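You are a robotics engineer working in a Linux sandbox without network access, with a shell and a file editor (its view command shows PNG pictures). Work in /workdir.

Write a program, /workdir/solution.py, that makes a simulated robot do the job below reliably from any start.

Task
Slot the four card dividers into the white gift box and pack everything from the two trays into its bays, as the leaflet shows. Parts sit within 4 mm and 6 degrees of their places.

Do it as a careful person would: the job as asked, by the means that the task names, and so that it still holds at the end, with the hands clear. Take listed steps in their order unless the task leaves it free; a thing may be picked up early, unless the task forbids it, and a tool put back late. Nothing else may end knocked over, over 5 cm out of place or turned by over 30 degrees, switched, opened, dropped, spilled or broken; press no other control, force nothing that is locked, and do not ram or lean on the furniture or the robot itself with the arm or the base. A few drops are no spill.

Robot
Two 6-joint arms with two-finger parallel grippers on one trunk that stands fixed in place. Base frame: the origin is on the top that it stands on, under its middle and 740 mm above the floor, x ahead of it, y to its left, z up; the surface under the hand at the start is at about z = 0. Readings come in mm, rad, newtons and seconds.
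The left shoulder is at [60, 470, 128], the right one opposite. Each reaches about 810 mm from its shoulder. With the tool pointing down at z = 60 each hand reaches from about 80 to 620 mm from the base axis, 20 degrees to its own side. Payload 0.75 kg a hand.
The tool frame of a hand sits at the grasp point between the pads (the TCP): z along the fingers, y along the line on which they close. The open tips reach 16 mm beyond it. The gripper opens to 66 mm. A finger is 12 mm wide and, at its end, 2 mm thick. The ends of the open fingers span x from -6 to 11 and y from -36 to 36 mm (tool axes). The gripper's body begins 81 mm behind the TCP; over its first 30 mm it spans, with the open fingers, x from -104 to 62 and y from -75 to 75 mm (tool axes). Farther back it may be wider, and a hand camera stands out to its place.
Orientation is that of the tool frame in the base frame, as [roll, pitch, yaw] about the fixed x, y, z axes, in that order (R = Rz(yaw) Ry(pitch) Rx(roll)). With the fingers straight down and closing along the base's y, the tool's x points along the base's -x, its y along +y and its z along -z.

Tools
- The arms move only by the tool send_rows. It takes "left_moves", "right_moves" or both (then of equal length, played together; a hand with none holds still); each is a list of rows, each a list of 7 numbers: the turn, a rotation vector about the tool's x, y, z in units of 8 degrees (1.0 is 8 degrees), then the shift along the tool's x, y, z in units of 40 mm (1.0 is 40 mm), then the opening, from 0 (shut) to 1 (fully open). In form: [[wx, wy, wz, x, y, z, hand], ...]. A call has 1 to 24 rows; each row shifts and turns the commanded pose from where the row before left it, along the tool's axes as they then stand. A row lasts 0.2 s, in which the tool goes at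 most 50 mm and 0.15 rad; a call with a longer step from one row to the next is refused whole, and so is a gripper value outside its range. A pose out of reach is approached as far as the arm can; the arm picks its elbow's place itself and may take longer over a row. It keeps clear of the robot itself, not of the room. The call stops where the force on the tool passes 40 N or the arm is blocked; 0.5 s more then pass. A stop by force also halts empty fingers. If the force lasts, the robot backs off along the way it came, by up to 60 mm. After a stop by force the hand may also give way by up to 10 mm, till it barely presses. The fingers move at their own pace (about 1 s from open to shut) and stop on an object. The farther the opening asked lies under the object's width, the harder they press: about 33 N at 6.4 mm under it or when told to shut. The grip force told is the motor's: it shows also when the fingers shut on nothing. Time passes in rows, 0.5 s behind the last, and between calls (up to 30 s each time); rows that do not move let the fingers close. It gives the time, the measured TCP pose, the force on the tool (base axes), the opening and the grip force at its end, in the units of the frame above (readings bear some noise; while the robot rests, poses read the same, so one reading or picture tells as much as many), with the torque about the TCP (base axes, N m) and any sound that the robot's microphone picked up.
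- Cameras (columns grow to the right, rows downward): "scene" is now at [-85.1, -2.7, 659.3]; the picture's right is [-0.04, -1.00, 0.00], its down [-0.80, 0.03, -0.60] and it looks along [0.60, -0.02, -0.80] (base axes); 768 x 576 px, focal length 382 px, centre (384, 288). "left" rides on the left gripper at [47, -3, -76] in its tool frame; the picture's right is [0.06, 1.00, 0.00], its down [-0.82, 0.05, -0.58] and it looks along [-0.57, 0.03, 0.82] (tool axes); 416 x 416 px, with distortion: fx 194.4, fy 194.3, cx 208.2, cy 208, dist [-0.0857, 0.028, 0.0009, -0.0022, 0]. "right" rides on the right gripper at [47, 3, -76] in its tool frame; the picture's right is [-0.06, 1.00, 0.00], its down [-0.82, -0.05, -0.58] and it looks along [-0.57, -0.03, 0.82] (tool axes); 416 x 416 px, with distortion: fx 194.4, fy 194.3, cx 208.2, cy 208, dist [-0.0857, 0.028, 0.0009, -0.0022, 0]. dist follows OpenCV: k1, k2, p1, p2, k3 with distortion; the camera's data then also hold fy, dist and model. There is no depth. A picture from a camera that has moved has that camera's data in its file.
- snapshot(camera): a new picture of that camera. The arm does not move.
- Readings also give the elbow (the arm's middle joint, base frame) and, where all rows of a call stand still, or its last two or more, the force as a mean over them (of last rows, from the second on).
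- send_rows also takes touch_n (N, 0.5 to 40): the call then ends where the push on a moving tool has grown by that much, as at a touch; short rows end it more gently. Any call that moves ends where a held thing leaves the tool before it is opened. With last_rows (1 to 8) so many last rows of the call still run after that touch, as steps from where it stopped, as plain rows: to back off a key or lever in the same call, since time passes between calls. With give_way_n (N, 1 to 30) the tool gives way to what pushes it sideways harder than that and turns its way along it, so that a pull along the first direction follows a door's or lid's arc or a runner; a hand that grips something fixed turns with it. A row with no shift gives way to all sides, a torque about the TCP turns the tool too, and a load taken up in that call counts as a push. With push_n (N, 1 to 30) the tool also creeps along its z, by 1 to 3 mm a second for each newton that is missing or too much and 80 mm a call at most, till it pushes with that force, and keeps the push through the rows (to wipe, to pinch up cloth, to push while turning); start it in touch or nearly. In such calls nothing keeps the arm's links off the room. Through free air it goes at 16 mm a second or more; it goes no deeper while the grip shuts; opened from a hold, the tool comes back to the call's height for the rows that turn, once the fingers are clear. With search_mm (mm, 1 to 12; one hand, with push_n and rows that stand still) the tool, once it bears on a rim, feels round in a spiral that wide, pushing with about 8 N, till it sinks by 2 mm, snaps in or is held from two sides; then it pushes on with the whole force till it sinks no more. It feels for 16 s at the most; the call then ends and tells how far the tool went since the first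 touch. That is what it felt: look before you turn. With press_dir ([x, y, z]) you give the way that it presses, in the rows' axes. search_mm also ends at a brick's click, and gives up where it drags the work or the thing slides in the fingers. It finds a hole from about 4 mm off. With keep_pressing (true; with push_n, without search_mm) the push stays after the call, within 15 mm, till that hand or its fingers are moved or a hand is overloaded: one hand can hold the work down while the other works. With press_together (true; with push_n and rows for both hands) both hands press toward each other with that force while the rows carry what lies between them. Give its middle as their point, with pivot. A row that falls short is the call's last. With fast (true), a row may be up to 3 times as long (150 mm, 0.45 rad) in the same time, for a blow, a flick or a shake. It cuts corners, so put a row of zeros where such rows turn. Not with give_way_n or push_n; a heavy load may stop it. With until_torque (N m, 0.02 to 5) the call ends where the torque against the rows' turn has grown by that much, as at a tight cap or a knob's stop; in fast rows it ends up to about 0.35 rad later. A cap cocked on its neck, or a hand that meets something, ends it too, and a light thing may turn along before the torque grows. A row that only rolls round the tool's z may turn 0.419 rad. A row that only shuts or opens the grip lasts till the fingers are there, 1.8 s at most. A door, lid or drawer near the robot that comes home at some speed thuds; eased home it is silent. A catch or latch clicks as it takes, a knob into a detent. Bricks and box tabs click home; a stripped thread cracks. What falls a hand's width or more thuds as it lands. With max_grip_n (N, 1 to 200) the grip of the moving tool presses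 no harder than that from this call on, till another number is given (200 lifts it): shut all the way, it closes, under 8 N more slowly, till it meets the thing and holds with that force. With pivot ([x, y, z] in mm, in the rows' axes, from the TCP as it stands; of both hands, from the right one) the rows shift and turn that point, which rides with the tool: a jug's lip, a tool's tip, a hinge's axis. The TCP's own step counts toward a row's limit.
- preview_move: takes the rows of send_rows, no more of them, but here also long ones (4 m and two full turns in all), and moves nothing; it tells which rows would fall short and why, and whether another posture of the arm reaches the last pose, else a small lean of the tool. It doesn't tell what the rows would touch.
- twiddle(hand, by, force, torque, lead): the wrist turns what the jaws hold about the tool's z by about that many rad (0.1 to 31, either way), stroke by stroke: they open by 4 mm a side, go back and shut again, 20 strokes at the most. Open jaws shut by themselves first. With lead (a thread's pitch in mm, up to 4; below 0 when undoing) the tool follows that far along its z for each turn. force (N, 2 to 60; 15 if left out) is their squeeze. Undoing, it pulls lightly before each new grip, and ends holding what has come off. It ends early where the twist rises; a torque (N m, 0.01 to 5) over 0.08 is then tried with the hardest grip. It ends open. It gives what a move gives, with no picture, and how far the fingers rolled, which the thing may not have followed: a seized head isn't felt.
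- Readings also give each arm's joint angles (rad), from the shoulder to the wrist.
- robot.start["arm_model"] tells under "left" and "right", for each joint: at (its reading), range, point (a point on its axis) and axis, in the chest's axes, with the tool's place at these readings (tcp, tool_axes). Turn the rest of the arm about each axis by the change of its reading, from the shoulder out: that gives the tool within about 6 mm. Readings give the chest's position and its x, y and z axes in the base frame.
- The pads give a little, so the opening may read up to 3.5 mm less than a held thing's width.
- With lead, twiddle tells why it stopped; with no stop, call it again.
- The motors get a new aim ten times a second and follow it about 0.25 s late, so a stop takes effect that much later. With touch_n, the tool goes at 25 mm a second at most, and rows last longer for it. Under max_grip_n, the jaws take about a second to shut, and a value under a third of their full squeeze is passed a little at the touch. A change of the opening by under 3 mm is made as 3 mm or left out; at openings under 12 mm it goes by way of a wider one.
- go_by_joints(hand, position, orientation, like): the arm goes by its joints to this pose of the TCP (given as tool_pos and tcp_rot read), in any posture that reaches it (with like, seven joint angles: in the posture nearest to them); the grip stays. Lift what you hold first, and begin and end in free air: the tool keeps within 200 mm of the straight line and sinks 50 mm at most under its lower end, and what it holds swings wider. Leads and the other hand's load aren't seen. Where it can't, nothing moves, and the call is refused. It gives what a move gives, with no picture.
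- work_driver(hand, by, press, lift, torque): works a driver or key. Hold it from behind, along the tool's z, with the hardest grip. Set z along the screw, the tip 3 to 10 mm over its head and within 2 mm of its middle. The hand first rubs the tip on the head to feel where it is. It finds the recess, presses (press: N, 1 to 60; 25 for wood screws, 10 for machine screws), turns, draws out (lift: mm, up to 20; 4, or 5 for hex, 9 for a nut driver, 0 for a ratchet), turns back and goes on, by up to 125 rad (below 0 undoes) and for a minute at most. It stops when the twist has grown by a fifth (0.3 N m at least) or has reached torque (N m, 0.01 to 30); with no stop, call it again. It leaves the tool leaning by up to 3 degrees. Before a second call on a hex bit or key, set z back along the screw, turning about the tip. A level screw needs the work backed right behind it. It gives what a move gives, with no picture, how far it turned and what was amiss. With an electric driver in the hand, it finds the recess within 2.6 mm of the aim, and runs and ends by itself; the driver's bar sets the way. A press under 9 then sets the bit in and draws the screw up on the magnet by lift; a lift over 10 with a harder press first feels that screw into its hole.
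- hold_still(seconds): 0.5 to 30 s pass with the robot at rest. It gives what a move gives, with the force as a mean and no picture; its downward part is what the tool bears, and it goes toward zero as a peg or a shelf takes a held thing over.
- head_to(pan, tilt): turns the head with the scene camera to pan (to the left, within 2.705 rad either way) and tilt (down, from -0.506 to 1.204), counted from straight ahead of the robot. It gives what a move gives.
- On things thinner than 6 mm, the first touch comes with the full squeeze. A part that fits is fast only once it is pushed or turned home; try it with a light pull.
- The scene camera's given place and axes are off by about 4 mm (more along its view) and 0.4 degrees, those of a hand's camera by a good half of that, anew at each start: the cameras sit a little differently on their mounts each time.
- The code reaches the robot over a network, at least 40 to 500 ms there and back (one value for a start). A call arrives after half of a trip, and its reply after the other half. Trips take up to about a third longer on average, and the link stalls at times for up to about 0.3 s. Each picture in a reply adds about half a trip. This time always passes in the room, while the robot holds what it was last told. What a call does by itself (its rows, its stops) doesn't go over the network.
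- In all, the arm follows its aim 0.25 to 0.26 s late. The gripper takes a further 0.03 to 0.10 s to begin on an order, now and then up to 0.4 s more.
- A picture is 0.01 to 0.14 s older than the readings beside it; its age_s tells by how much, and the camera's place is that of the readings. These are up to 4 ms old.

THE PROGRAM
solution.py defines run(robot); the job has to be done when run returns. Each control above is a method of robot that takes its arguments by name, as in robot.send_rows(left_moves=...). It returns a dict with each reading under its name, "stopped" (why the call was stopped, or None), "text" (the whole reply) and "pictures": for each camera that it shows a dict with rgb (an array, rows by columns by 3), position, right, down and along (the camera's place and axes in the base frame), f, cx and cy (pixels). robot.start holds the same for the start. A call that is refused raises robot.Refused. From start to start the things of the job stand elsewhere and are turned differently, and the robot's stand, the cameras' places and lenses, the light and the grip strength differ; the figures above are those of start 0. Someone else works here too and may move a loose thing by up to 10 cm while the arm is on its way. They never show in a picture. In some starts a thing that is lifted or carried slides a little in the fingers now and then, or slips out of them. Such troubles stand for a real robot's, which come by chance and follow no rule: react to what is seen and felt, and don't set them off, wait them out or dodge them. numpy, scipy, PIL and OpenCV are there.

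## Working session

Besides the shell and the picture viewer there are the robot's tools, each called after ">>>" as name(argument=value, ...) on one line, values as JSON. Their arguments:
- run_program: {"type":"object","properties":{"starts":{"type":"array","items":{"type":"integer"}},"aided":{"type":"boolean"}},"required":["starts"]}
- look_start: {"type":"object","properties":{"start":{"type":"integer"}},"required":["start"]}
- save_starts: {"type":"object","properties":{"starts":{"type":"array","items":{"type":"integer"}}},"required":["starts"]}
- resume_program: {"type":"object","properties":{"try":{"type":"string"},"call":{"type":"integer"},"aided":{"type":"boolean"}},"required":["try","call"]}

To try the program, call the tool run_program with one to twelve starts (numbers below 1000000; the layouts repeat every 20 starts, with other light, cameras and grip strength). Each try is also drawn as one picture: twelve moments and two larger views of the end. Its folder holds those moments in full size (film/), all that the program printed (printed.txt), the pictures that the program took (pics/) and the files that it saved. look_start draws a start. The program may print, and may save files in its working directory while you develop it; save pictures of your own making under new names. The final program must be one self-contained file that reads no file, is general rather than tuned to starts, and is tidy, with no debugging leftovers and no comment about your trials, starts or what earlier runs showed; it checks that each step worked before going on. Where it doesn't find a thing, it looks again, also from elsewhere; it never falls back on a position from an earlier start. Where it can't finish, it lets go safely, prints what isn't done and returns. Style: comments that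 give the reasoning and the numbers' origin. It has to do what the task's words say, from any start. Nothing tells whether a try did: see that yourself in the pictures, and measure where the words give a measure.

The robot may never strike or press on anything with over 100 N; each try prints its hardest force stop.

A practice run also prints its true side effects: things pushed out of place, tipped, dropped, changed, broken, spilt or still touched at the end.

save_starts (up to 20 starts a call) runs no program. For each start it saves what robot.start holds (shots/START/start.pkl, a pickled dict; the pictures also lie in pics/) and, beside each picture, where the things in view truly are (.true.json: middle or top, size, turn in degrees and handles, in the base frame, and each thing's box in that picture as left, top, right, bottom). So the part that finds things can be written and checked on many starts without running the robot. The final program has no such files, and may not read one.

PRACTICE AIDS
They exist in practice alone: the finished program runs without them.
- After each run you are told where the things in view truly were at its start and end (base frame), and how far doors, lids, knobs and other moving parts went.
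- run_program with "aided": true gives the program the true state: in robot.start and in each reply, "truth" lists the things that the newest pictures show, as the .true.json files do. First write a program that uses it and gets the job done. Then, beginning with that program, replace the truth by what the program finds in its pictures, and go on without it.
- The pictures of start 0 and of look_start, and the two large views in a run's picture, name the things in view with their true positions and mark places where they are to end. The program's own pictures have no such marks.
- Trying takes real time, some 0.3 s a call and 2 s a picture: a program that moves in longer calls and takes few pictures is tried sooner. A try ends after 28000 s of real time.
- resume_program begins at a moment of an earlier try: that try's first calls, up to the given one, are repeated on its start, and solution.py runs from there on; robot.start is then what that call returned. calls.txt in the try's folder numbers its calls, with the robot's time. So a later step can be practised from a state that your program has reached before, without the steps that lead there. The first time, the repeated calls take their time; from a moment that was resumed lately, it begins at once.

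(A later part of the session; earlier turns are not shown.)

```bash
cd /workdir && cat src/g_rig.py src/d_arm.py
```

```text
# ----------------------------------------------------------------------------
# Moving and looking
# ----------------------------------------------------------------------------
FINGERTIPS = np.array([(x, y, TIP) for x in (-6, 9) for y in (-15, 15)], float)
CLEAR = 118.0  # the height at which things travel: 30 mm over the bottles, the tallest things here
PRESS = 3.0    # N: several times the weight of what is dragged, and far too little to dent a carton


def within_reach(arm, T):
    """A pose, drawn in toward the shoulder as far as needed, or moved off it: a wall stands beside the elbow."""
    inward = unit(np.r_[arm.points[1, :2] - T[:2, 3], 0])
    while arm.stretch(T) > 588 and np.linalg.norm(arm.points[1, :2] - T[:2, 3]) > 100:
        T = shifted(T, 3 * inward)
    while arm.elbow_out(T) > 50:
        T = shifted(T, (1.5, -2.5 * arm.sign, 0))
    return T


class Rig:
    def __init__(self, robot):
        self.robot, self.world = robot, World(robot.start)
        self.arms = self.world.arms

    def other(self, arm):
        return self.arms[arm is self.arms[0]]

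    def held(self, arm):
        return next((thing for thing in self.world.things if thing.holder is arm), None)

    def call(self, control, **arguments):
        try:
            reply = getattr(self.robot, control)(**arguments)
        except self.robot.Refused as refusal:
            raise Trouble('%s was refused: %s' % (control, refusal))
        for arm in self.arms:
            before = arm.pose
            arm.read(reply)
            self.world.moved(arm, before)
        return reply

    def anchor(self, arm):
        """Rows go on from the last command, which a stop leaves unknown. This gives a known one."""
        aim = arm.solve(raised(arm.reading, 5), arm.q, arm.q) + arm.sag
        T = arm.chain(aim)[0]
        self.call('go_by_joints', hand=arm.side, position=T[:3, 3].tolist(),
                  orientation=Rotation.from_matrix(T[:3, :3]).as_euler('xyz').tolist(),
                  like=np.insert(arm.q, 2, 0).tolist())
        arm.aim, arm.heading = aim, np.zeros(6)

    def send(self, arm, waypoints, pace=40.0, force=(0, 0, 0), **options):
        """Through true poses, at a pace in mm a row. Two still rows at the end let the joints come to rest."""
        if arm.aim is None:
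            self.anchor(arm)
        aims = [aim + arm.lead_for(force) for aim in arm.aims_along(waypoints, pace)]
        rows = [[*map(float, row), arm.opening / OPEN] for row in arm.rows_for(aims) + [[0] * 6] * 2]
        last, arm.aim = arm.aim, None
        for first in range(0, len(rows), 24):
            reply = self.call('send_rows', **{arm.side + '_moves': rows[first:first + 24]}, **options)
            if reply['stopped'] or 'out of reach' in reply['text']:
                raise Trouble('the %s arm was stopped: %s' % (arm.side, reply['stopped'] or 'out of reach'))
        arm.aim = last

    def move(self, arm, waypoints, pace=40.0):
        self.send(arm, waypoints, pace)
        arm.learn_lag()

    def creep(self, arm, T, step=6.0, line=raised):
        """Go down to a pose in short steps, correcting on the way. Tells how far above it the hand stays.

        Corrections that ride on a steady descent hold the line to about 0.4 mm. The hand is soft, so
        it meets things with a few newtons only; two steps in a row that fall well short show that.
        """
        poor = 0
        for _ in range(int(abs(arm.pose[2, 3] - T[2, 3]) / step) + 5):
            left = arm.pose[2, 3] - T[2, 3]
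            height = left * (1 - 1 / np.ceil(left / step - 0.2)) if left > step else 0.0
            self.move(arm, [line(T, height)], pace=step / 2.5)
            short = arm.pose[2, 3] - T[2, 3] - height
            poor = poor + 1 if short > (left - height) * 0.6 else 0
            if poor == 2 or (height == 0 and short < 1.0):
                break
        return arm.pose[2, 3] - T[2, 3]

    def drag(self, arm, shift, turn):
        """Press the fingertips on what lies under them, and draw and turn them along. Tells how far they went.

        The pull grows by what the soft arm gives over the way that is left, so it can't overshoot.
        """
        force = np.array([0, 0, -PRESS])
        self.send(arm, [raised(arm.pose, -1)], force=force)
        start = apply(arm.pose, POINT)
        goal = shifted(about(start, pose(yaw=turn)) @ arm.pose, shift)
        for _ in range(14):
            self.send(arm, [goal], 1.5, force)
            went = (apply(arm.pose, POINT) - start) * (1, 1, 0)
            force += 0.14 * unit(shift - went) * max(1.5, np.linalg.norm(shift - went))
            if (shift - went) @ unit(shift) < 0.3 or np.linalg.norm(force[:2]) > PRESS:
                break
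        self.send(arm, [arm.pose], force=(0, 0, -PRESS))
        return went

    def fingers(self, arm, opening, force=None):
        arm.opening = min(opening, OPEN)
        self.send(arm, [], **({} if force is None else {'max_grip_n': force}))

    def extremes(self, arm):
        """The fingertips and the corners of what they hold, in the tool's axes."""
        thing = self.held(arm)
        return FINGERTIPS if thing is None else np.r_[FINGERTIPS, apply(thing.local, thing.shape.corners)]

    def above(self, arm, T, height):
        """A pose, raised if need be till the hand and its load are all above a height."""
        return within_reach(arm, raised(T, max(0.0, height - apply(T, self.extremes(arm))[:, 2].min())))

    def travel(self, arm, T):
        """Up, across at a clear height, and down to a pose."""
        A, B = (self.above(arm, X, CLEAR) for X in (arm.pose, T))
        way = [glide(A, B, share) for share in (0.25, 0.5, 0.75)]
        self.move(arm, [A, *(within_reach(arm, X) for X in way if arm.elbow_out(X) > 55), B, T])

    def park(self, arm):
        """Beside its tray, where the hand hides nothing from the scene camera."""
        T = pose(300, arm.sign * 500, 230) @ DOWN
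        if apart(arm.pose, T)[0] > 30:
            self.travel(arm, T)

    def picture(self, arm):
        name = 'scene' if arm is None else arm.side
        return self.robot.snapshot(camera=name)['pictures'][name]

    def look(self, arm):
        return self.world.look(self.picture(arm), arm)

    def follow(self, arms, thing, doubt=None, perches=(), least=0.0):
        """Look from some hands. Pick up a thing's trail if it has shifted within a doubt, or what is under it has.

        The thing counts as lost if its match stays under `least`.
        """
        world, pictures = self.world, [self.picture(arm) for arm in arms]
        views, ground = world.look_together(pictures, arms), world.ground(thing.middle)
        if ground and world.support(ground, 100) < 0.45:
            if world.chase(views, ground, resting(ground.shape, ground.pose, 12, 3)):
                views = world.look_together(pictures, arms)
            if world.support(ground, 100) < 0.28:
                raise Trouble('the %s is not where it was' % ground.kind)
        if doubt is not None and world.chase(views, thing, doubt, perches):
            world.look_together(pictures, arms)
        if world.support(thing) < least:
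            thing.lost = True
            raise Trouble('the %s is not where it should be' % thing.kind)


# ----------------------------------------------------------------------------
# The arms
# ----------------------------------------------------------------------------
OPEN = 66.0
TIP = 16.0                              # the fingertips lie this far beyond the TCP
POINT = (4, 0, TIP)                     # and this is their middle
DOWN = np.diag([-1.0, 1.0, -1.0, 1.0])  # the tool pointing down, closing along y
JOINTS = [0, 1, 3, 4, 5, 6]             # the third of the seven readings is no joint on this arm
STIFFNESS = np.array([80, 80, 80, 10, 10, 10])  # N m a rad, from the forces read against the joints' lag


def finger_shape(side, swell=0.0):
    """One finger, measured from its pad. It is a wedge: 10 mm wide and sharp at the tip."""
    def level(z, x0, x1, y0, y1):
        return [(x, side * y, z) for x in (x0 - swell, x1 + swell) for y in (y0 - swell / 2, y1 + swell)]
    tip, waist = level(TIP + swell, -1.3, 8.9, 0.5, 0.8), level(-25, -16, 16.8, 4.1, 19.9)
    return Shape([Solid(tip + waist),
                  Solid(waist + level(-38, -22, 27, 5, 25) + level(-57, -28, 27, 6, 26) + level(-78, -18, 18, 6, 26),
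                        spacing=6)])


def finger_bulk(side):
    """The room that a finger needs, measured by pushing it against an edge at several depths."""
    levels = ((TIP, -6, 10, 1.8), (-34, -20, 21, 19.5), (-57, -28, 27, 26), (-78, -18, 18, 26))
    return Shape([Solid([(x, side * y, z) for z, x0, x1, thick in levels for x in (x0, x1) for y in (0, thick)])])


FINGERS = {side: finger_shape(side) for side in (-1, 1)}
FINGER_BULKS = {side: finger_bulk(side) for side in (-1, 1)}
FINGER_BLINDS = {side: finger_shape(side, 1.2) for side in (-1, 1)}  # what they hide, with a margin
# The gripper's body, the wrist, and the housing that stands out on the side away from the camera.
PALM = Shape([block((-36, 36), (-77, 77), (-114, -76), spacing=8), block((-34, 34), (-34, 34), (-230, -114), spacing=8),
              block((-106, -30), (-30, 30), (-165, -81), spacing=8)])
LENS = Shape([block((30, 63), (-18, 18), (-92, -68), spacing=8)])
LINK = Shape([block((-45, 45), (-45, 45), (-30, 336), spacing=40)])  # the upper arm and the forearm, 306 and 300 mm
# The foot and the mast of the scene camera, between the arms. The robot keeps its hands off them, as preview_move tells.
MAST = Shape([block((-90, 30), (-30, 30), (0, 160), spacing=15), block((-120, -20), (-30, 30), (160, 700), spacing=15)])
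SHOULDER = Shape([block((-55, 55), (-55, 55), (0, 170), spacing=15)])


def hand_bodies(T, opening, fingers=FINGER_BULKS):
    return [(fingers[s], T @ pose(y=s * opening / 2)) for s in (-1, 1)] + [(PALM, T), (LENS, T)]


def link_between(a, b):
    T = np.eye(4)
    T[:3, 2], T[:3, 3] = unit(b - a), a
    T[:3, 0] = unit(np.cross(T[:3, 2], (0.01, 0.01, 1)))
    T[:3, 1] = np.cross(T[:3, 2], T[:3, 0])
    return LINK, T


def backed_off(T, height):
    """A tool pose raised in the plane of its pads, so that even a hand that leans sideways slides off a thing."""
    up = (0, 0, 1) - T[2, 1] * T[:3, 1]
    return shifted(T, height * up / up[2])


def glide(A, B, share):
    """A tool pose between two. Turning by yaw keeps the wrist off the end of its range."""
    a, b = (Rotation.from_matrix((T @ DOWN)[:3, :3]).as_euler('xyz', degrees=True) for T in (A, B))
    roll, pitch, yaw = a + share * (b - a)
    return pose(*(A[:3, 3] + share * (B[:3, 3] - A[:3, 3])), yaw, pitch, roll) @ DOWN


class Arm:
    """An arm's geometry, where it truly is, and how it trails its command.

    `error` is what the pictures have taught: the offsets of the six joint readings, then a step
    each for the arm's foot, for the camera's mount, and for what is left over near this posture.
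    """

    def __init__(self, side, start, at):
        self.side, self.sign, self.at = side, 1 if side == 'left' else -1, at
        model, chest = start['arm_model'][side], np.array(start['chest position'], float)
        self.zero = np.array(model['at'])[JOINTS]
        self.limits = np.array(model['range'])[JOINTS]
        self.points = np.array(model['point'])[JOINTS] + chest
        self.axes = unit(np.array(model['axis'])[JOINTS])
        self.tool = pose(*(model['tcp'] + chest))
        self.tool[:3, :3] = Rotation.from_matrix(np.array(model['tool_axes']).T).as_matrix()
        self.foot = pose(*self.points[0, :2])
        self.error = np.zeros(24)
        self.read(start)
        self.mount = inv(self.reading) @ View(start['pictures'][side]).T
        self.aim, self.opening = None, OPEN  # what was last commanded: joint angles (None: unknown) and mm
        # Friction: a joint trails its command by `sag`, plus or minus `stick` by the way it last went
        # (`heading`, -1 to 1). In rad, measured with small steps. The shoulder carries the arm's weight.
        self.sag = np.array([0, -22, -4.5, 0, -1.5, 0]) / 1000
        self.stick = np.array([2.5, 20, 7.5, 2.5, 3, 3]) / 1000
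        self.heading = np.zeros(6)

    def read(self, reply):
        self.reading = pose(*reply[self.side + '_tool_pos'], *np.array(reply[self.side + '_tcp_rot'])[::-1] / DEG)
        # The pose is read more finely than the joints, so they are worked back from it.
        rough = np.array(reply[self.side + '_joint angles'])[JOINTS]
        self.q = self.solve(self.reading, rough, rough)
        self.width, self.squeeze = reply[self.side + '_gripper_width'], reply[self.side + '_gripper_force']
        self.pose = self.true(self.q)

    def chain(self, q):
        """The tool's pose, and a point on each joint's axis and its direction."""
        T, points, axes = np.eye(4), [], []
        for point, axis, angle in zip(self.points, self.axes, q - self.zero):
            points.append(apply(T, point))
            axes.append(T[:3, :3] @ axis)
            link = twist(np.r_[0, 0, 0, axis * angle])
            link[:3, 3] = point - link[:3, :3] @ point
            T = T @ link
        return T @ self.tool, np.array(points), np.array(axes)

    def jacobian(self, q):
        """The tool's pose and its step, in its own axes, for a turn of each joint."""
        T, points, axes = self.chain(q)
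        return T, np.c_[np.cross(axes, T[:3, 3] - points) @ T[:3, :3], axes @ T[:3, :3]].T

    def solve(self, target, q, otherwise=None):
        """The joint angles for a pose by the arm's model, from a guess, if there are any."""
        for _ in range(25):
            T, J = self.jacobian(q)
            change = np.linalg.solve(J, step_of(inv(T) @ target))
            q = q + change * min(1, 0.4 / (np.abs(change).max() + 1e-12))
            if np.abs(change).max() < 2e-5:
                return q
        return otherwise

    def stand(self):
        return self.foot @ twist(self.error[6:12]) @ inv(self.foot)

    def true(self, q):
        return self.stand() @ self.chain(q + self.error[:6])[0] @ twist(self.error[18:])

    def camera(self):
        return self.pose @ self.mount @ twist(self.error[12:18])

    def nominal(self, T):
        return inv(self.stand()) @ T @ inv(twist(self.error[18:]))

    def wrist(self, T):
        """The way from the shoulder to the wrist, for a true pose."""
        return apply(self.nominal(T) @ inv(self.tool), self.points[4]) - self.points[1]

    def stretch(self, T):
        """The arm is straight at 606 mm."""
        return np.linalg.norm(self.wrist(T))

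    def elbow_out(self, T):
        """How far the elbow swings out sideways beyond the shoulder, as it does when the arm folds."""
        x, y, z = self.wrist(T)
        rise = np.arctan2(z, np.hypot(x, y)) + np.arccos(min(1.0, self.stretch(T) / 606))
        return 306 * np.cos(rise) * self.sign * y / np.hypot(x, y)

    def has_room(self, T):
        """Whether elbow and wrist stay off the trunk, and off the wall that stands 180 mm beside the shoulder."""
        x, y, z = self.wrist(T)
        return self.elbow_out(T) < 70 and x > -70 and self.sign * y < 80 and z > 0 and np.hypot(x, y) > 90

    def joints_for(self, T, guess=None, margin=0.05):
        """The joint readings at which the tool is truly at a pose; None if it can't get there."""
        if self.stretch(T) > 596:
            return None
        q = self.solve(self.nominal(T), (self.q if guess is None else guess) + self.error[:6])
        if q is None:
            return None
        q = q - self.error[:6]
        return q if ((q > self.limits[:, 0] + margin) & (q < self.limits[:, 1] - margin)).all() else None

    def bodies(self, fingers=FINGER_BULKS):
        points = apply(self.stand(), self.chain(self.q + self.error[:6])[1])
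        return (hand_bodies(self.pose, self.width, fingers)
                + [link_between(points[1], points[2]), link_between(points[2], points[4])])

    def aims_along(self, waypoints, pace):
        """Joint commands, one a row, that lead through true poses in spite of the friction."""
        aims, q, here = [], self.q, self.pose
        for there in waypoints:
            distance, angle = apart(here, there)
            count = int(np.ceil(max(distance / pace, angle / (pace / 5.5), 1e-6)))
            # Longer stretches start and end gently.
            shares = np.arange(1, count + 1) / count if count < 3 else np.r_[np.arange(count) + 0.5, count] / count
            for share in shares:
                goal = self.joints_for(glide(here, there, share), q)
                if goal is None:
                    raise Trouble('the %s arm cannot reach %s' % (self.side, there[:3, 3].round()))
                # A joint that has only a little way to go gets only a part of its friction made up for.
                turn = np.clip((goal - q) / (0.002, 0.002, 0.003, 0.004, 0.004, 0.004), -1, 1)
                self.heading += np.abs(turn) * (np.sign(turn) - self.heading)
                aims.append(goal + self.sag + self.stick * self.heading)
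                q = goal
            here = there
        return aims

    def lead_for(self, force):
        """By how much the commands must lead the joints for the fingertips to exert a force in N."""
        T, points, axes = self.chain(self.q)
        return np.cross(axes, apply(T, POINT) - points) @ force / 1000 / STIFFNESS

    def rows_for(self, aims):
        """Each command as a step from the one before, split where it is too long for one row."""
        rows = []
        for aim in aims:
            A, B = self.chain(self.aim)[0], self.chain(aim)[0]
            distance, angle = apart(A, B)
            count = int(np.ceil(max(distance / 49, angle / 8.4, 1e-6)))
            poses = [between(A, B, k / count) for k in range(count + 1)]
            rows += [step_of(inv(a) @ b) for a, b in zip(poses, poses[1:])]
            self.aim = aim
        return [[*(step[3:] / (8 * DEG)), *(step[:3] / 40)] for step in rows]

    def learn_lag(self):
        """After a free move, take in a part of the lag that was not foreseen; much of it is chance."""
        news = np.clip(self.aim - self.q - self.sag - self.stick * self.heading, -0.012, 0.012)
        share = np.array([0, 0.5, 0, 0, 0, 0]) * np.abs(self.heading)
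        self.sag += 0.4 * (1 - share) * news
        self.stick += 0.4 * share * news * np.sign(self.heading)
```

```bash
cd /workdir && cat src/c_things.py shim.py drops.py extra.py sm.sh ev.py
```

```text
# ----------------------------------------------------------------------------
# The kit. Sizes are measured from close pictures. Each frame has its origin in the middle of
# the thing's underside, with the axes it has in the packed box: x to the back, y to the left.
# ----------------------------------------------------------------------------
WHITE, BOARD, CARD, BLACK = (235, 230, 220), (255, 246, 230), (215, 185, 140), (45, 43, 40)
BOX_X, BOX_Y, RIM, WALL = 95.0, 129.5, 62.0, 2.5
FLOOR = 4.0                                   # of the box and of the trays
SLOTS_Y, SLOT_X = (81.3, 34.3, -56.8), -27.5  # the middles between the pairs of guide ribs
CARD_TOP = FLOOR + 36
HOLES = (-16.1, 16.1)                         # of the insert
RACK_PITCH = 32.3                             # from one divider to the next, on their tray
LEAFLET = 500.0                               # its stand begins behind the trays, this far from the robot


def box_shape():
    x, y = BOX_X - WALL, BOX_Y - WALL
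    solids = [block((-x, x), (-y, y), (0, FLOOR), (205, 198, 185), spacing=20)]
    for s in (-1, 1):
        solids += [block((s * x, s * BOX_X), (-BOX_Y, BOX_Y), (0, RIM), BOARD),
                   block((-BOX_X, BOX_X), (s * y, s * BOX_Y), (0, RIM), BOARD)]
        for k in (-1, 1):
            solids += [block((s * x, s * (x - 3)), (slot + 2.4 * k, slot + 4.8 * k), (FLOOR, CARD_TOP), WHITE)
                       for slot in SLOTS_Y]
            solids.append(block((SLOT_X + 2.4 * k, SLOT_X + 4.8 * k), (s * y, s * (y - 3)), (FLOOR, CARD_TOP), WHITE))
    return Shape(solids)


def tray_shape(with_rack=False):
    """The rack holds each of the four dividers between two pairs of low posts."""
    solids = [block((-139, 139), (-139, 139), (0, FLOOR), (98, 88, 78), spacing=20)]
    for s in (-1, 1):
        solids += [block((s * 133.2, s * 140), (-137, 137), (0, 11), (92, 64, 45), 2, 4),
                   block((-137, 137), (s * 133.2, s * 140), (0, 11), (92, 64, 45), 2, 4)]
        solids += [block((x + 2 * s, x + 6 * s), (y - 6, y + 6), (FLOOR, 16), (92, 64, 45), spacing=4)
                   for x in 115 - RACK_PITCH * np.arange(4 * with_rack) for y in (62, -73)]
    return Shape(solids)


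def short_divider_shape():
    """It has a notch from above, with a flared mouth, where the long divider crosses."""
    solids = [block((-91.3, 91.3), (-1.5, 1.5), (0, 18), CARD)]
    for s in (-1, 1):
        side = [(s * 91.3, 1), (s * 91.3, 36), (SLOT_X + s * 2.2, 1), (SLOT_X + s * 2.2, 33), (SLOT_X + s * 3.9, 36)]
        solids.append(Solid([(x, y, z) for x, z in side for y in (-1.5, 1.5)], CARD))
    return Shape(solids, tolerance=0.07)


def long_divider_shape():
    """It has three slits from below."""
    ends = [126] + [slot + s * 2.2 for slot in SLOTS_Y for s in (1, -1)] + [-126]
    return Shape([block((-1.5, 1.5), (-126, 126), (18, 36), CARD)]
                 + [block((-1.5, 1.5), ends[i:i + 2], (0, 35), CARD) for i in (0, 2, 4, 6)], tolerance=0.07)


TUBE_AXIS = pose(1.3, 0, 10.2, pitch=4.9)  # as it lies, it slopes down from the cap to the crimp


def tube_shape():
    profiles = [(-56, 11), (-55.3, 11.7), (-38.2, 11.7), (-37, 11.2)], [(-37, 11.2), (-34.2, 12.05)]
    cap, shoulder = ([(x, u, v) for x, r in profile for u, v in ring(r, r)] for profile in profiles)
    crimp = list(itertools.product([56], (-19.7, 19.7), (-0.2, 0.2)))
    return Shape([Solid(apply(TUBE_AXIS, cap), BLACK), Solid(apply(TUBE_AXIS, shoulder + crimp), WHITE)])


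def cable_shape():
    """An oval coil of twelve pieces with a black strap across it. As a spiral, it is thicker on one side."""
    def section(turn):
        way = np.array([np.cos(turn), np.sin(turn)])
        outer, inner = (27.5, 18.5) * way + (0, 1), (20, 12) * way + (0.5, -1)
        return [(*spot, z) for side, top in ((outer, outer - way), (inner, inner + way))
                for spot, z in ((top, 1), (side, 3), (side, 14.5), (top, 16.5))]
    coil = [Solid(section(k * np.pi / 6) + section((k + 1) * np.pi / 6), (225, 218, 198)) for k in range(12)]
    return Shape(coil + [block((-4.9, 4.9), (-19.3, 19.3), (0.7, 17.3), BLACK, 2)])


def brick(length, width, height, colour, round_off=0.0):
    return block((-length / 2, length / 2), (-width / 2, width / 2), (0, height), colour, round_off)


def towel_shape():
    towel = brick(108, 40.6, 18, (255, 250, 240), 4)
    band = [(x, y * 1.01, z * 1.01) for x in (-12, 12) for _, y, z in towel.points]
    return Shape([towel, Solid(band, (210, 168, 110))])


SHAPES = {
    'box': box_shape(),
    'tray': tray_shape(),
    'tray with rack': tray_shape(with_rack=True),
    'short divider': short_divider_shape(),
    'long divider': long_divider_shape(),
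    'tube': tube_shape(),
    'charger': Shape([brick(48, 32.3, 24, WHITE, 2.1)]),
    # The insert's two holes are drawn as dark discs.
    'insert': Shape([brick(54, 66, 30, (215, 188, 140))]
                    + [turned([(15.5, 29), (15.5, 30.1)], (95, 75, 50), y) for y in HOLES]),
    'dental kit': Shape([brick(112, 27, 16.5, (88, 150, 130))]),
    'comb': Shape([brick(112, 27, 16.5, (215, 135, 150))]),
    'cotton buds': Shape([brick(112, 27, 16.5, (130, 165, 75))]),
    'cable': cable_shape(),
    'tea': Shape([brick(54, 38, 30, (220, 195, 50))]),
    'towel': towel_shape(),
    'battery': Shape([block((-42, 42), (-14.05, -13), (6, 56), (175, 178, 175), spacing=100),  # its label
                      brick(100.5, 28, 64, (72, 110, 195), 4.6)], gloss=0.12),
    'bottle': Shape([turned([(13, 0), (14.1, 1), (14.1, 55), (9.5, 66)], (170, 95, 48)),
                     turned([(10, 66), (10, 83.7), (9.7, 84)], BLACK),
                     turned([(14.2, 11.5), (14.2, 43.5)], (255, 230, 175))], is_round=True),
}
DIVIDERS, CARTONS = ('short divider', 'long divider'), ('dental kit', 'comb', 'cotton buds')
FURNITURE = ('box', 'tray')
LARGE = 160.0  # only their shapes have a greater radius

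# Most shapes are the same after half a turn, so marks have to tell a thing's sides apart. A mark is a line with plain
# places on either side, than which it is darker by a share. Its lack counts against a pose, unless glare can hide it.
Mark = collections.namedtuple('Mark', 'first last aside darker lack', defaults=(0.3, 0.2))
MARKS = {
    'short divider': [Mark((SLOT_X, 0, 21), (SLOT_X, 0, 33), (8, 0, 0))],                  # the notch
    'long divider': [Mark((0, y, 3), (0, y, 15), (0, 8, 0)) for y in SLOTS_Y],             # the slits
    'tube': [Mark((-9, -4, 20), (-9, 4, 20), (-8, 0, 0.5))],                               # the bar code
    'charger': [Mark((-24, -3, 9), (-24, 3, 9), (0, 11, 0)),                               # the socket
                *(Mark((6, y, 24), (18, y, 24), (0, 4, 0), 0.1, 0) for y in (-6.3, 6.3))],  # the folded pins
    'tea': [Mark((-13, y, 30), (13, y, 30), (0, 11.5, 0)) for y in (1.3, -5.3)],           # the print
    **dict.fromkeys(CARTONS, [Mark((-12, y, 16.5), (12, y, 16.5), (40, 1, 0)) for y in (1.5, -5.3)]),
    'battery': [Mark((0, -14, 15), (0, -14, 49), (45, 0, 0), -0.4)],                       # the label
}
# ---- development shim
import pickle, time, traceback, functools
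np.set_printoptions(precision=1, suppress=True, linewidth=200)
LOG=open('log.txt','w');CALLS=[0];NOW=[0.0];LOOKS=[];TRUTH=[None];RIG=[None]
def log(*a): print('[%d %.0fs]'%(CALLS[0],NOW[0]),*a,file=LOG,flush=True)
class Counting:
    def __init__(s,r): s.r=r;s.start=r.start;s.Refused=r.Refused
    def __getattr__(s,n):
        f=getattr(s.r,n)
        def g(**k):
            CALLS[0]+=1;r=f(**k);NOW[0]=r.get('t',NOW[0])
            if n=='snapshot': TRUTH[0]=r.get('truth')
            if n!='snapshot' and not r.get('stopped') is None: log('STOPPED',r['stopped'])
            if 'out of reach' in r['text']: log('TEXT',r['text'][:400])
            if r.get('heard'): log('SOUND',r['heard'])
            return r
        return g
def state(w,full=False):
    d=dict(arms=[{k:(v.copy() if hasattr(v,'copy') else v) for k,v in vars(a).items()} for a in w.arms],head=w.head.copy(),
      things=[dict({k:v for k,v in vars(t).items() if k not in('shape','holder','tried')},grip=t.grip and dict(vars(t.grip)),holder=None if t.holder is None else t.holder.side if isinstance(t.holder,Arm) else w.things.index(t.holder)) for t in w.things],
      tints={None if k is None else k.side:v for k,v in w.tints.items()},calls=CALLS[0])
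    d['doubt']=w.doubt.copy() if full else np.zeros(0)
    return d
def restore(d):
    w=World.__new__(World);w.arms=[]
    for v in d['arms']:
        a=Arm.__new__(Arm);vars(a).update({k:(x.copy() if hasattr(x,'copy') else x) for k,x in v.items()});w.arms.append(a)
    side={a.side:a for a in w.arms};w.head=d['head'];w.doubt=d['doubt'].copy();w.things=[]
    for v in d['things']:
        t=Thing(v['kind'],v['at']);vars(t).update(v);w.things.append(t)
        if t.grip: t.grip=Grip(**t.grip)
    for t in w.things: t.holder=side[t.holder] if isinstance(t.holder,str) else None if t.holder is None else w.things[t.holder]
    for t in w.of_kind('tray'):
        if t.pose[1,3]>0: t.shape=SHAPES['tray with rack']
    w.tints={side.get(k):v for k,v in d['tints'].items()}
    return w
def st6(T): return step_of(T)*[1,1,1,1/DEG,1/DEG,1/DEG]
_look=World.look;_agree=agreement;LAST={}
def agreement(view,outline,fit,number):
    if len(set(outline.body))>1: LAST.update(uv=outline.uv,fit=fit)
    return _agree(view,outline,fit,number)
def look(self,picture,arm,*a,**k):
    before=state(self,True);c0=self.camera(arm)[0].copy();v=_look(self,picture,arm,*a,**k);n=len(LOOKS);LOOKS.append(0)
    log('look',n,arm.side if arm else 'scene','fit %.2f innov %.1f %.2f'%(v.fit,*apart(c0,v.T)),' '.join('%s:%.2f'%(t.kind[:5],t.match) for t in self.things if t.points>25 and t.match<0.2)[:70])
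    pic=dict(picture,rgb=cv2.imencode('.png',np.asarray(picture['rgb']))[1])
    np.savez_compressed('look%03d.npz'%n,d=np.frombuffer(pickle.dumps(dict(before=before,after=state(self),pic=pic,arm=arm.side if arm else None,uv=LAST.get('uv'),fit=LAST.get('fit'),truth=TRUTH[0])),np.uint8))
    return v
World.look=look
NAMES={'box':'white gift box','insert':'bottle insert','bottle':'gift bottle','battery':'spare battery','charger':'travel charger','tube':'cream gift tube','cable':'coiled cable','tea':'tea carton'}
def true_off(w,thing):
    """true middle and believed middle in the box frame"""
    tr=TRUTH[0]
    if not tr: return ''
    tr=tr['things'] if isinstance(tr,dict) else tr
    c=[t for t in tr if t['name']==NAMES.get(thing.kind,thing.kind)];b=[t for t in tr if t['name']=='white gift box']
    if not c: return ''
    t=min(c,key=lambda t:np.linalg.norm(t['centre']-thing.middle));B=w.box.pose
    sh=(b[0]['centre']-w.box.middle)*[1,1,0] if b else 0
    return 'TRUE %s yaw %d tilt %d est %s'%(apply(inv(B),t['centre']-sh),(t['yaw']+(0 if thing.kind=='short divider' else 90)-yaw_of(B)+90)%180-90,t['tilt'],apply(inv(B),thing.middle))
def wrap(owner,name,before=None,after=None):
    f=getattr(owner,name) if owner else globals()[name]
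    @functools.wraps(f)
    def g(*a,**k):
        s=before(*a,**k) if before else None
        r=f(*a,**k)
        if after: after(r,s,*a,**k)
        return r
    setattr(owner,name,g) if owner else globals().update({name:g})
_ti=Trouble.__init__
Trouble.__init__=lambda s,m:(log('TROUBLE',m),_ti(s,m))[1]
wrap(World,'chase',lambda w,v,t,*d:(t.pose,t.match),lambda r,s,w,v,t,*d:r and log('CHASED',t.kind,'from %.2f by'%s[1],st6(inv(s[0])@t.pose)))
wrap(Rig,'follow',None,lambda r,s,rig,a,t,*d,**k:log(' follow',t.kind[:5],'%.2f/%d'%(t.match,t.points),'on %.2f'%(rig.world.support(rig.world.ground(t.middle),100) if rig.world.ground(t.middle) else 1),true_off(rig.world,t)))
wrap(None,'seek',lambda w,v,t,*a:(t.pose,t.match),lambda r,s,w,v,t,*a:log('SEEK',t.kind,'%.2f'%s[1],r is not None and st6(inv(s[0])@r)))
wrap(None,'examine',None,lambda r,s,w,v,t,g:log('examine',len(g),'%.2f'%r[0]))
wrap(None,'take',lambda rig,a,t,g:log('== take',t.kind,a.side,t.middle,'grip',g.tool[:3,3],Rotation.from_matrix((t.pose@g.tool@DOWN)[:3,:3]).as_euler('xyz',degrees=True),'w',g.width))
wrap(None,'seat_in_hand',lambda w,a,t,g:log('gripped',a.width,a.squeeze,st6(inv(t.pose@g.tool)@a.pose)))
wrap(Delivery,'plan',None,lambda r,s,d:log('release',st6(d.release),'bottom %.1f'%d.bottom(),'at',d.place.local[:3,3]))
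def _insp(r,s,d):
    z=lowest(*d.thing.body);log('inspect z %.1f'%z,'off',st6(inv(d.aim(z)@d.thing.local)@d.thing.pose),'miss %.1f'%d.miss(z),'slid %.1f'%d.slide_since(s),'inhand',st6(d.thing.local@d.thing.grip.tool)[[0,2,4]])
wrap(Delivery,'inspect',lambda d:d.thing.local,_insp)
wrap(Delivery,'let_go',None,lambda r,s,d:log('PLACED',d.thing.kind,'%.2f/%d'%(d.thing.match,d.thing.points),st6(inv(d.place.pose)@d.thing.pose)))
def _fing(r,s,rig,arm,opening,force=None):
    t=rig.held(arm)
    if TRUTH[0] and t and opening>0: rig.picture(arm);log(' opened',true_off(rig.world,t))
wrap(Rig,'fingers',None,_fing)
def _cp(rig,step,packed):
    n=PACKING.index(step);pickle.dump((state(rig.world,True),[rig.world.things.index(t) for t in packed]),open('cp%02d.pkl'%n,'wb'));log('CHECKPOINT',n)
wrap(None,'pack_step',_cp)
def _fin(r,s,rig):
    w=rig.world;rig.look(None)
    for t in w.things:
        if t.rides_on(w.box): log('FINAL',t.kind,st6(inv(w.box.pose)@t.pose),'%.2f'%t.match)
    pickle.dump(state(w,True),open('final.pkl','wb'))
wrap(None,'finish',None,_fin)
wrap(None,'route',lambda *a:time.process_time(),lambda r,s,*a:log('route %.1f s'%(time.process_time()-s),r and st6(r[2].local)))
wrap(None,'recover',lambda *a:time.process_time(),lambda r,s,rig,t,v:log('RECOVERED',t.kind,'%.0f s'%(time.process_time()-s),t.middle,'yaw %.0f tilt %.0f'%(yaw_of(t.pose),tilt_of(t.pose)),true_off(rig.world,t)))
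wrap(None,'ease',lambda rig,t,p:log('== ease',t.kind,st6(inv(p.pose)@t.pose)),lambda r,s,rig,t,p:log('EASED',t.kind,'%.2f/%d'%(t.match,t.points),st6(inv(p.pose)@t.pose)))
wrap(Rig,'drag',None,lambda r,s,rig,a,sh,tu:log(" drag",sh,round(tu,1),'went',r))
def _send(r,s,rig,arm,w,pace=0,force=None,**k):
    if force is not None: log('  force',np.array(force),'tip',apply(arm.pose,(0,0,TIP)))
wrap(Rig,'send',None,_send)
_run=run;RESUME=None;UNTIL=99
def run(robot):
    global take_stock,pack_step,Rig
    if RESUME:
        d,done=pickle.load(open('/workdir/runs/%s/cp%02d.pkl'%RESUME,'rb'));_ps=pack_step;CALLS[0]=d['calls']
        def init(rig,r):
            rig.robot=r;rig.world=restore(d);rig.arms=rig.world.arms;r.start=dict(r.start,pictures=pickle.load(open('/workdir/shots/0/start.pkl','rb'))['pictures'])
        Rig.__init__=init;take_stock=lambda rig:None
        def pack_step(rig,step,packed):
            n=PACKING.index(step)
            if n<RESUME[1]: packed[rig.world.things[done[n]]]=Place(rig.world.box,pose(step[1],step[2],FLOOR+step[3]))
            elif n<UNTIL: _ps(rig,step,packed)
    _run(Counting(robot))
wrap(None,'look_over',lambda *a:log('== look over'))
# dev only: let things go in the air, to practise the recovery
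SEED=1;_full=list(PACKING);_run2=run;_ps2=pack_step;_take=take;DROP=[None];PLAN={}
def take(rig,arm,thing,grip):
    _take(rig,arm,thing,grip);f,DROP[0]=DROP[0],None
    if f is None: return
    if f>=0: rig.travel(arm,rig.above(arm,shifted(arm.pose,f*(rig.world.box.middle-arm.pose[:3,3])*(1,1,0)),CLEAR))
    rig.fingers(arm,grip.width+4);rig.fingers(arm,0);raise Trouble('EVENT dropped %s %s'%(thing.kind,f))
def pack_step(rig,step,packed):
    DROP[0]=PLAN[step]
    try: _ps2(rig,step,packed);log('STEP OK')
    except Trouble as e:
        log('STEP FAILED',e);finish(rig)
        for t in rig.world.things:
            if t.lost: rig.world.put(t,None,pose(2000,0),spread(1,1))
look_over=lambda *a:None
def run(robot):
    r=np.random.default_rng(int(abs(robot.start['left_tool_pos'][0]*1e4+robot.start['right_tool_pos'][1]*10))+SEED)
    ns=sorted(r.choice([0,3,4,5,6,8,9,10,12,13,16,18],4,False,p=np.array([2,2,1.5,1.5,2,1,1,1,1,1,3,2])/19));ns=sorted(set(ns)|({8} if 18 in ns else set()))
    p=[(int(n),float(r.choice([0,.15,.3,.45,.6,.75]))) for n in ns]
    PLAN.update({_full[n]:f for n,f in p});PACKING[:]=list(PLAN);log('PLAN',p);_run2(robot)
_run3=run;_take3=take
def run(robot):
    global RESUME,UNTIL,take,look_over
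    t=robot.start['t'];look_over=lambda *a:None
    RESUME,UNTIL=min([(469,('032_start49',3),6),(2238,('032_start45',17),18),(1845,('032_start41',13),14)],key=lambda x:abs(x[0]-t))[1:]
    if UNTIL==6:
        n=[2]
        def take(rig,arm,thing,grip):
            _take3(rig,arm,thing,grip);n[0]-=1
            if n[0]>=0: raise Trouble('EVENT test')
    _run3(robot)
# sm.sh run start [n]: short story of a run, repeated lines left out
grep -E "==|TROUBLE|SEEK|RECOV|route .* None|PLACED|EASED|EVENT|STEP|STOPPED" runs/$1_start$2/log.txt | grep -v "== ease" | sed -E 's/ +/ /g; s/ [0-9]+s\]/]/; s/grip \[[^]]*\]//' | cut -c1-150 | awk '{k=$2 $3 $4 $5; if (c[k]++<2) print}' | head -${3:-40}
"""ev.py run : true end offsets from the targets (aided runs: last look's truth)"""
import sys,glob,pickle,numpy as np,re
T={'short divider':[(0,81.3),(0,34.3),(0,-56.8)],'long divider':[(-27.5,0)],'bottle insert':[(-60.75,-92.65)],'gift bottle':[(-60.75,-108.75),(-60.75,-76.55)],'spare battery':[(33.25,-108.2),(33.25,-76.2)],'travel charger':[(-60.75,104.9),(-60.75,57.8)],'cream gift tube':[(33.25,104.9),(33.25,57.8)],'coiled cable':[(-60.75,10)],'tea carton':[(-60.75,-32.5)]}
S={'short divider':'sd','long divider':'ld','bottle insert':'ins','gift bottle':'bot','spare battery':'bat','travel charger':'chg','cream gift tube':'tube','coiled cable':'cab','tea carton':'tea'}
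def rep(name,things,yaw=None):
    b=[t for t in things if t[0]=='white gift box'][0]
    if yaw is None: yaw=np.mean([t[2]+(0 if t[0]=='short divider' else 90) for t in things if 'divider' in t[0] or t is b]+[b[2]+90]*2)
    a=np.radians(yaw);R=np.array([[np.cos(a),np.sin(a)],[-np.sin(a),np.cos(a)]]);out=[];worst=0
    for n in T:
      for q in T[n]:
        c=[(R@(np.array(t[1][:2])-b[1][:2])-q,t) for t in things if t[0]==n]
        if not c: out.append(S[n]+' ?');continue
        d,t=min(c,key=lambda x:np.linalg.norm(x[0]));dy=(t[2]+(0 if n=='short divider' else 90)-yaw+90)%180-90
        e=np.linalg.norm(d);worst=max(worst,e)
        if e>1.5 or abs(dy)>2.5 and S[n]!='bot': out.append('%s(%.1f,%.1f%s)%s'%(S[n],*d,' %d°'%round(dy) if abs(dy)>2.5 else '','!!' if e>4 else '!' if e>3 else ''))
    print(name,'worst %.1f'%worst,' '.join(out))
if __name__=='__main__':
  for run in sorted(glob.glob('runs/%s_start*'%sys.argv[1]),key=lambda s:int(s.split('start')[1])):
    f=sorted(glob.glob(run+'/look*.npz'))[-1];d=pickle.loads(np.load(f)['d'].tobytes());tr=d['truth']
    if not tr: continue
    tr=tr['things'] if isinstance(tr,dict) else tr
    L=[t for t in d['after']['things'] if t['kind']=='box'][0]['local']
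    rep(run[5:],[(t['name'],np.array(t['centre']),t['yaw']) for t in tr],np.degrees(np.arctan2(L[1,0],L[0,0])))
```

```bash
cd /workdir && diff src_032/j_skills.py src/j_skills.py; diff src_032/i_plan.py src/i_plan.py; ls runs | tail -22
```

```text
31c31
<         return raised(levelled(thing) @ grip.tool, height)
---
>         return backed_off(levelled(thing) @ grip.tool, height)
49c49,50
<     rig.creep(arm, rig.above(arm, tool(), apply(thing.pose, thing.shape.corners)[:, 2].max() + 6), 20)
---
>     depth = apply(thing.pose, thing.shape.corners)[:, 2].max() - apply(tool(), FINGERTIPS)[:, 2].min()
>     rig.creep(arm, tool(depth + 6), 20, backed_off)
51c52
<     if rig.creep(arm, tool(-grip.sink), 8) > 2.5 + grip.sink:
---
>     if rig.creep(arm, tool(-grip.sink), 8, backed_off) > 2.5 + grip.sink:
232,233c233,234
<     spot = apply(tool, (0, 0, TIP))
<     went = rig.drag(arm, (apply(place.pose, spot) - apply(thing.pose, spot)) * (1, 1, 0))
---
>     spot, turn = apply(tool, POINT), np.clip(yaw_of(place.pose @ inv(thing.pose)), -10, 10)
>     went = rig.drag(arm, (apply(place.pose, spot) - apply(thing.pose, spot)) * (1, 1, 0), turn)
246,247c247,249
<     """Put the held thing down at the first of some places, or else of the stopovers, that suits it as it sits in the hand."""
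<     for place in places + stopovers(rig.world, thing) + stopovers(rig.world, thing, any_way_up=True):
---
>     """Put the held thing down at the first of some places that suits it as it sits in the hand, or else wherever it can."""
>     world = rig.world
>     for place in places + stopovers(world, thing) + stopovers(world, thing, any_way_up=True) + [last_resort(world, thing)]:
303,305c305,307
<     """After a trouble, a fresh grip is the safest. Only an upright divider can't stand on the table for one."""
<     if thing.holder in rig.arms and not (thing.kind in DIVIDERS and thing.grip in GRIPS[thing.kind]):
<         deliver(rig, thing, [])
---
>     """After a trouble, a fresh grip on the table is the safest."""
>     if thing.holder in rig.arms:
>         deliver(rig, thing, stopovers(rig.world, thing, any_way_up=thing.kind in DIVIDERS))
317c319,320
<         rig.move(arm, [rig.above(arm, arm.pose, CLEAR)], pace=10)
---
>         T = within_reach(arm, backed_off(arm.pose, 25 if thing is None else 0))
>         rig.move(arm, [T, rig.above(arm, T, CLEAR)], pace=10)
76c76
< OFFSETS = {'cable': (0, 1.5), 'battery': (0, -0.6), 'tube': (-1.1, 0)}
---
> OFFSETS = {'cable': (0, 1.5), 'battery': (0, -0.6), 'tube': (-0.7, 0.5)}
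214c214
<             T = pose(*over[:2], over[2] - depth[0], yaw_of(place.pose), pitch, roll) @ DOWN @ pose(-4, 0, -TIP)
---
>             T = pose(*over[:2], over[2] - depth[0], yaw_of(place.pose), pitch, roll) @ DOWN @ inv(pose(*POINT))
221c221
<     """Where a hand can leave a thing for a new grip: on the table, but an upright divider in a free slot."""
---
>     """Where a hand can leave a thing for a new grip: on the table, but a divider stands safer in a free slot."""
227,229c227,229
<     stances = [UP] * (thing.kind not in DIVIDERS) + TOPPLED.get(thing.kind, []) * any_way_up
<     places = [Place(world.box, pose(0, y, FLOOR)) for y in SLOTS_Y if thing.kind == 'short divider']
<     places = list(filter(is_open, places))
---
>     if thing.kind == 'short divider' and not any_way_up:
>         return list(filter(is_open, (Place(world.box, pose(0, y, FLOOR)) for y in SLOTS_Y)))
>     places, stances = [], [UP] + TOPPLED.get(thing.kind, []) * any_way_up
236a237,246
> def last_resort(world, thing):
>     """The roomiest place on the table for a held thing, however it sits in the fingers."""
>     def merit(T):
>         return (reaches(thing.holder, T @ inv(thing.local), 90, 0),
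>                 gap([(thing.shape, T)], world.bodies(thing) + [(MAST, pose())], 20))
> 
>     poses = [pose(*spot, 0, yaw) @ DOWN @ thing.local for spot in SPARE_SPOTS for yaw in (0, 90, -90)]
>     return Place(None, max((raised(T, -lowest(thing.shape, T)) for T in poses), key=merit))
> 
> 
246a257
>             and (abs(tool[2, 1]) < 0.05 or reaches(arm, backed_off(tool, 90), 0))
031_start26
031_start27
032_start40
032_start41
032_start42
032_start43
032_start44
032_start45
032_start46
032_start47
032_start48
032_start49
032_start50
032_start51
033_start49
034_start45
035_start41
036_start49
fake_start1
fake_start2
fake_start3
fake_start4
```

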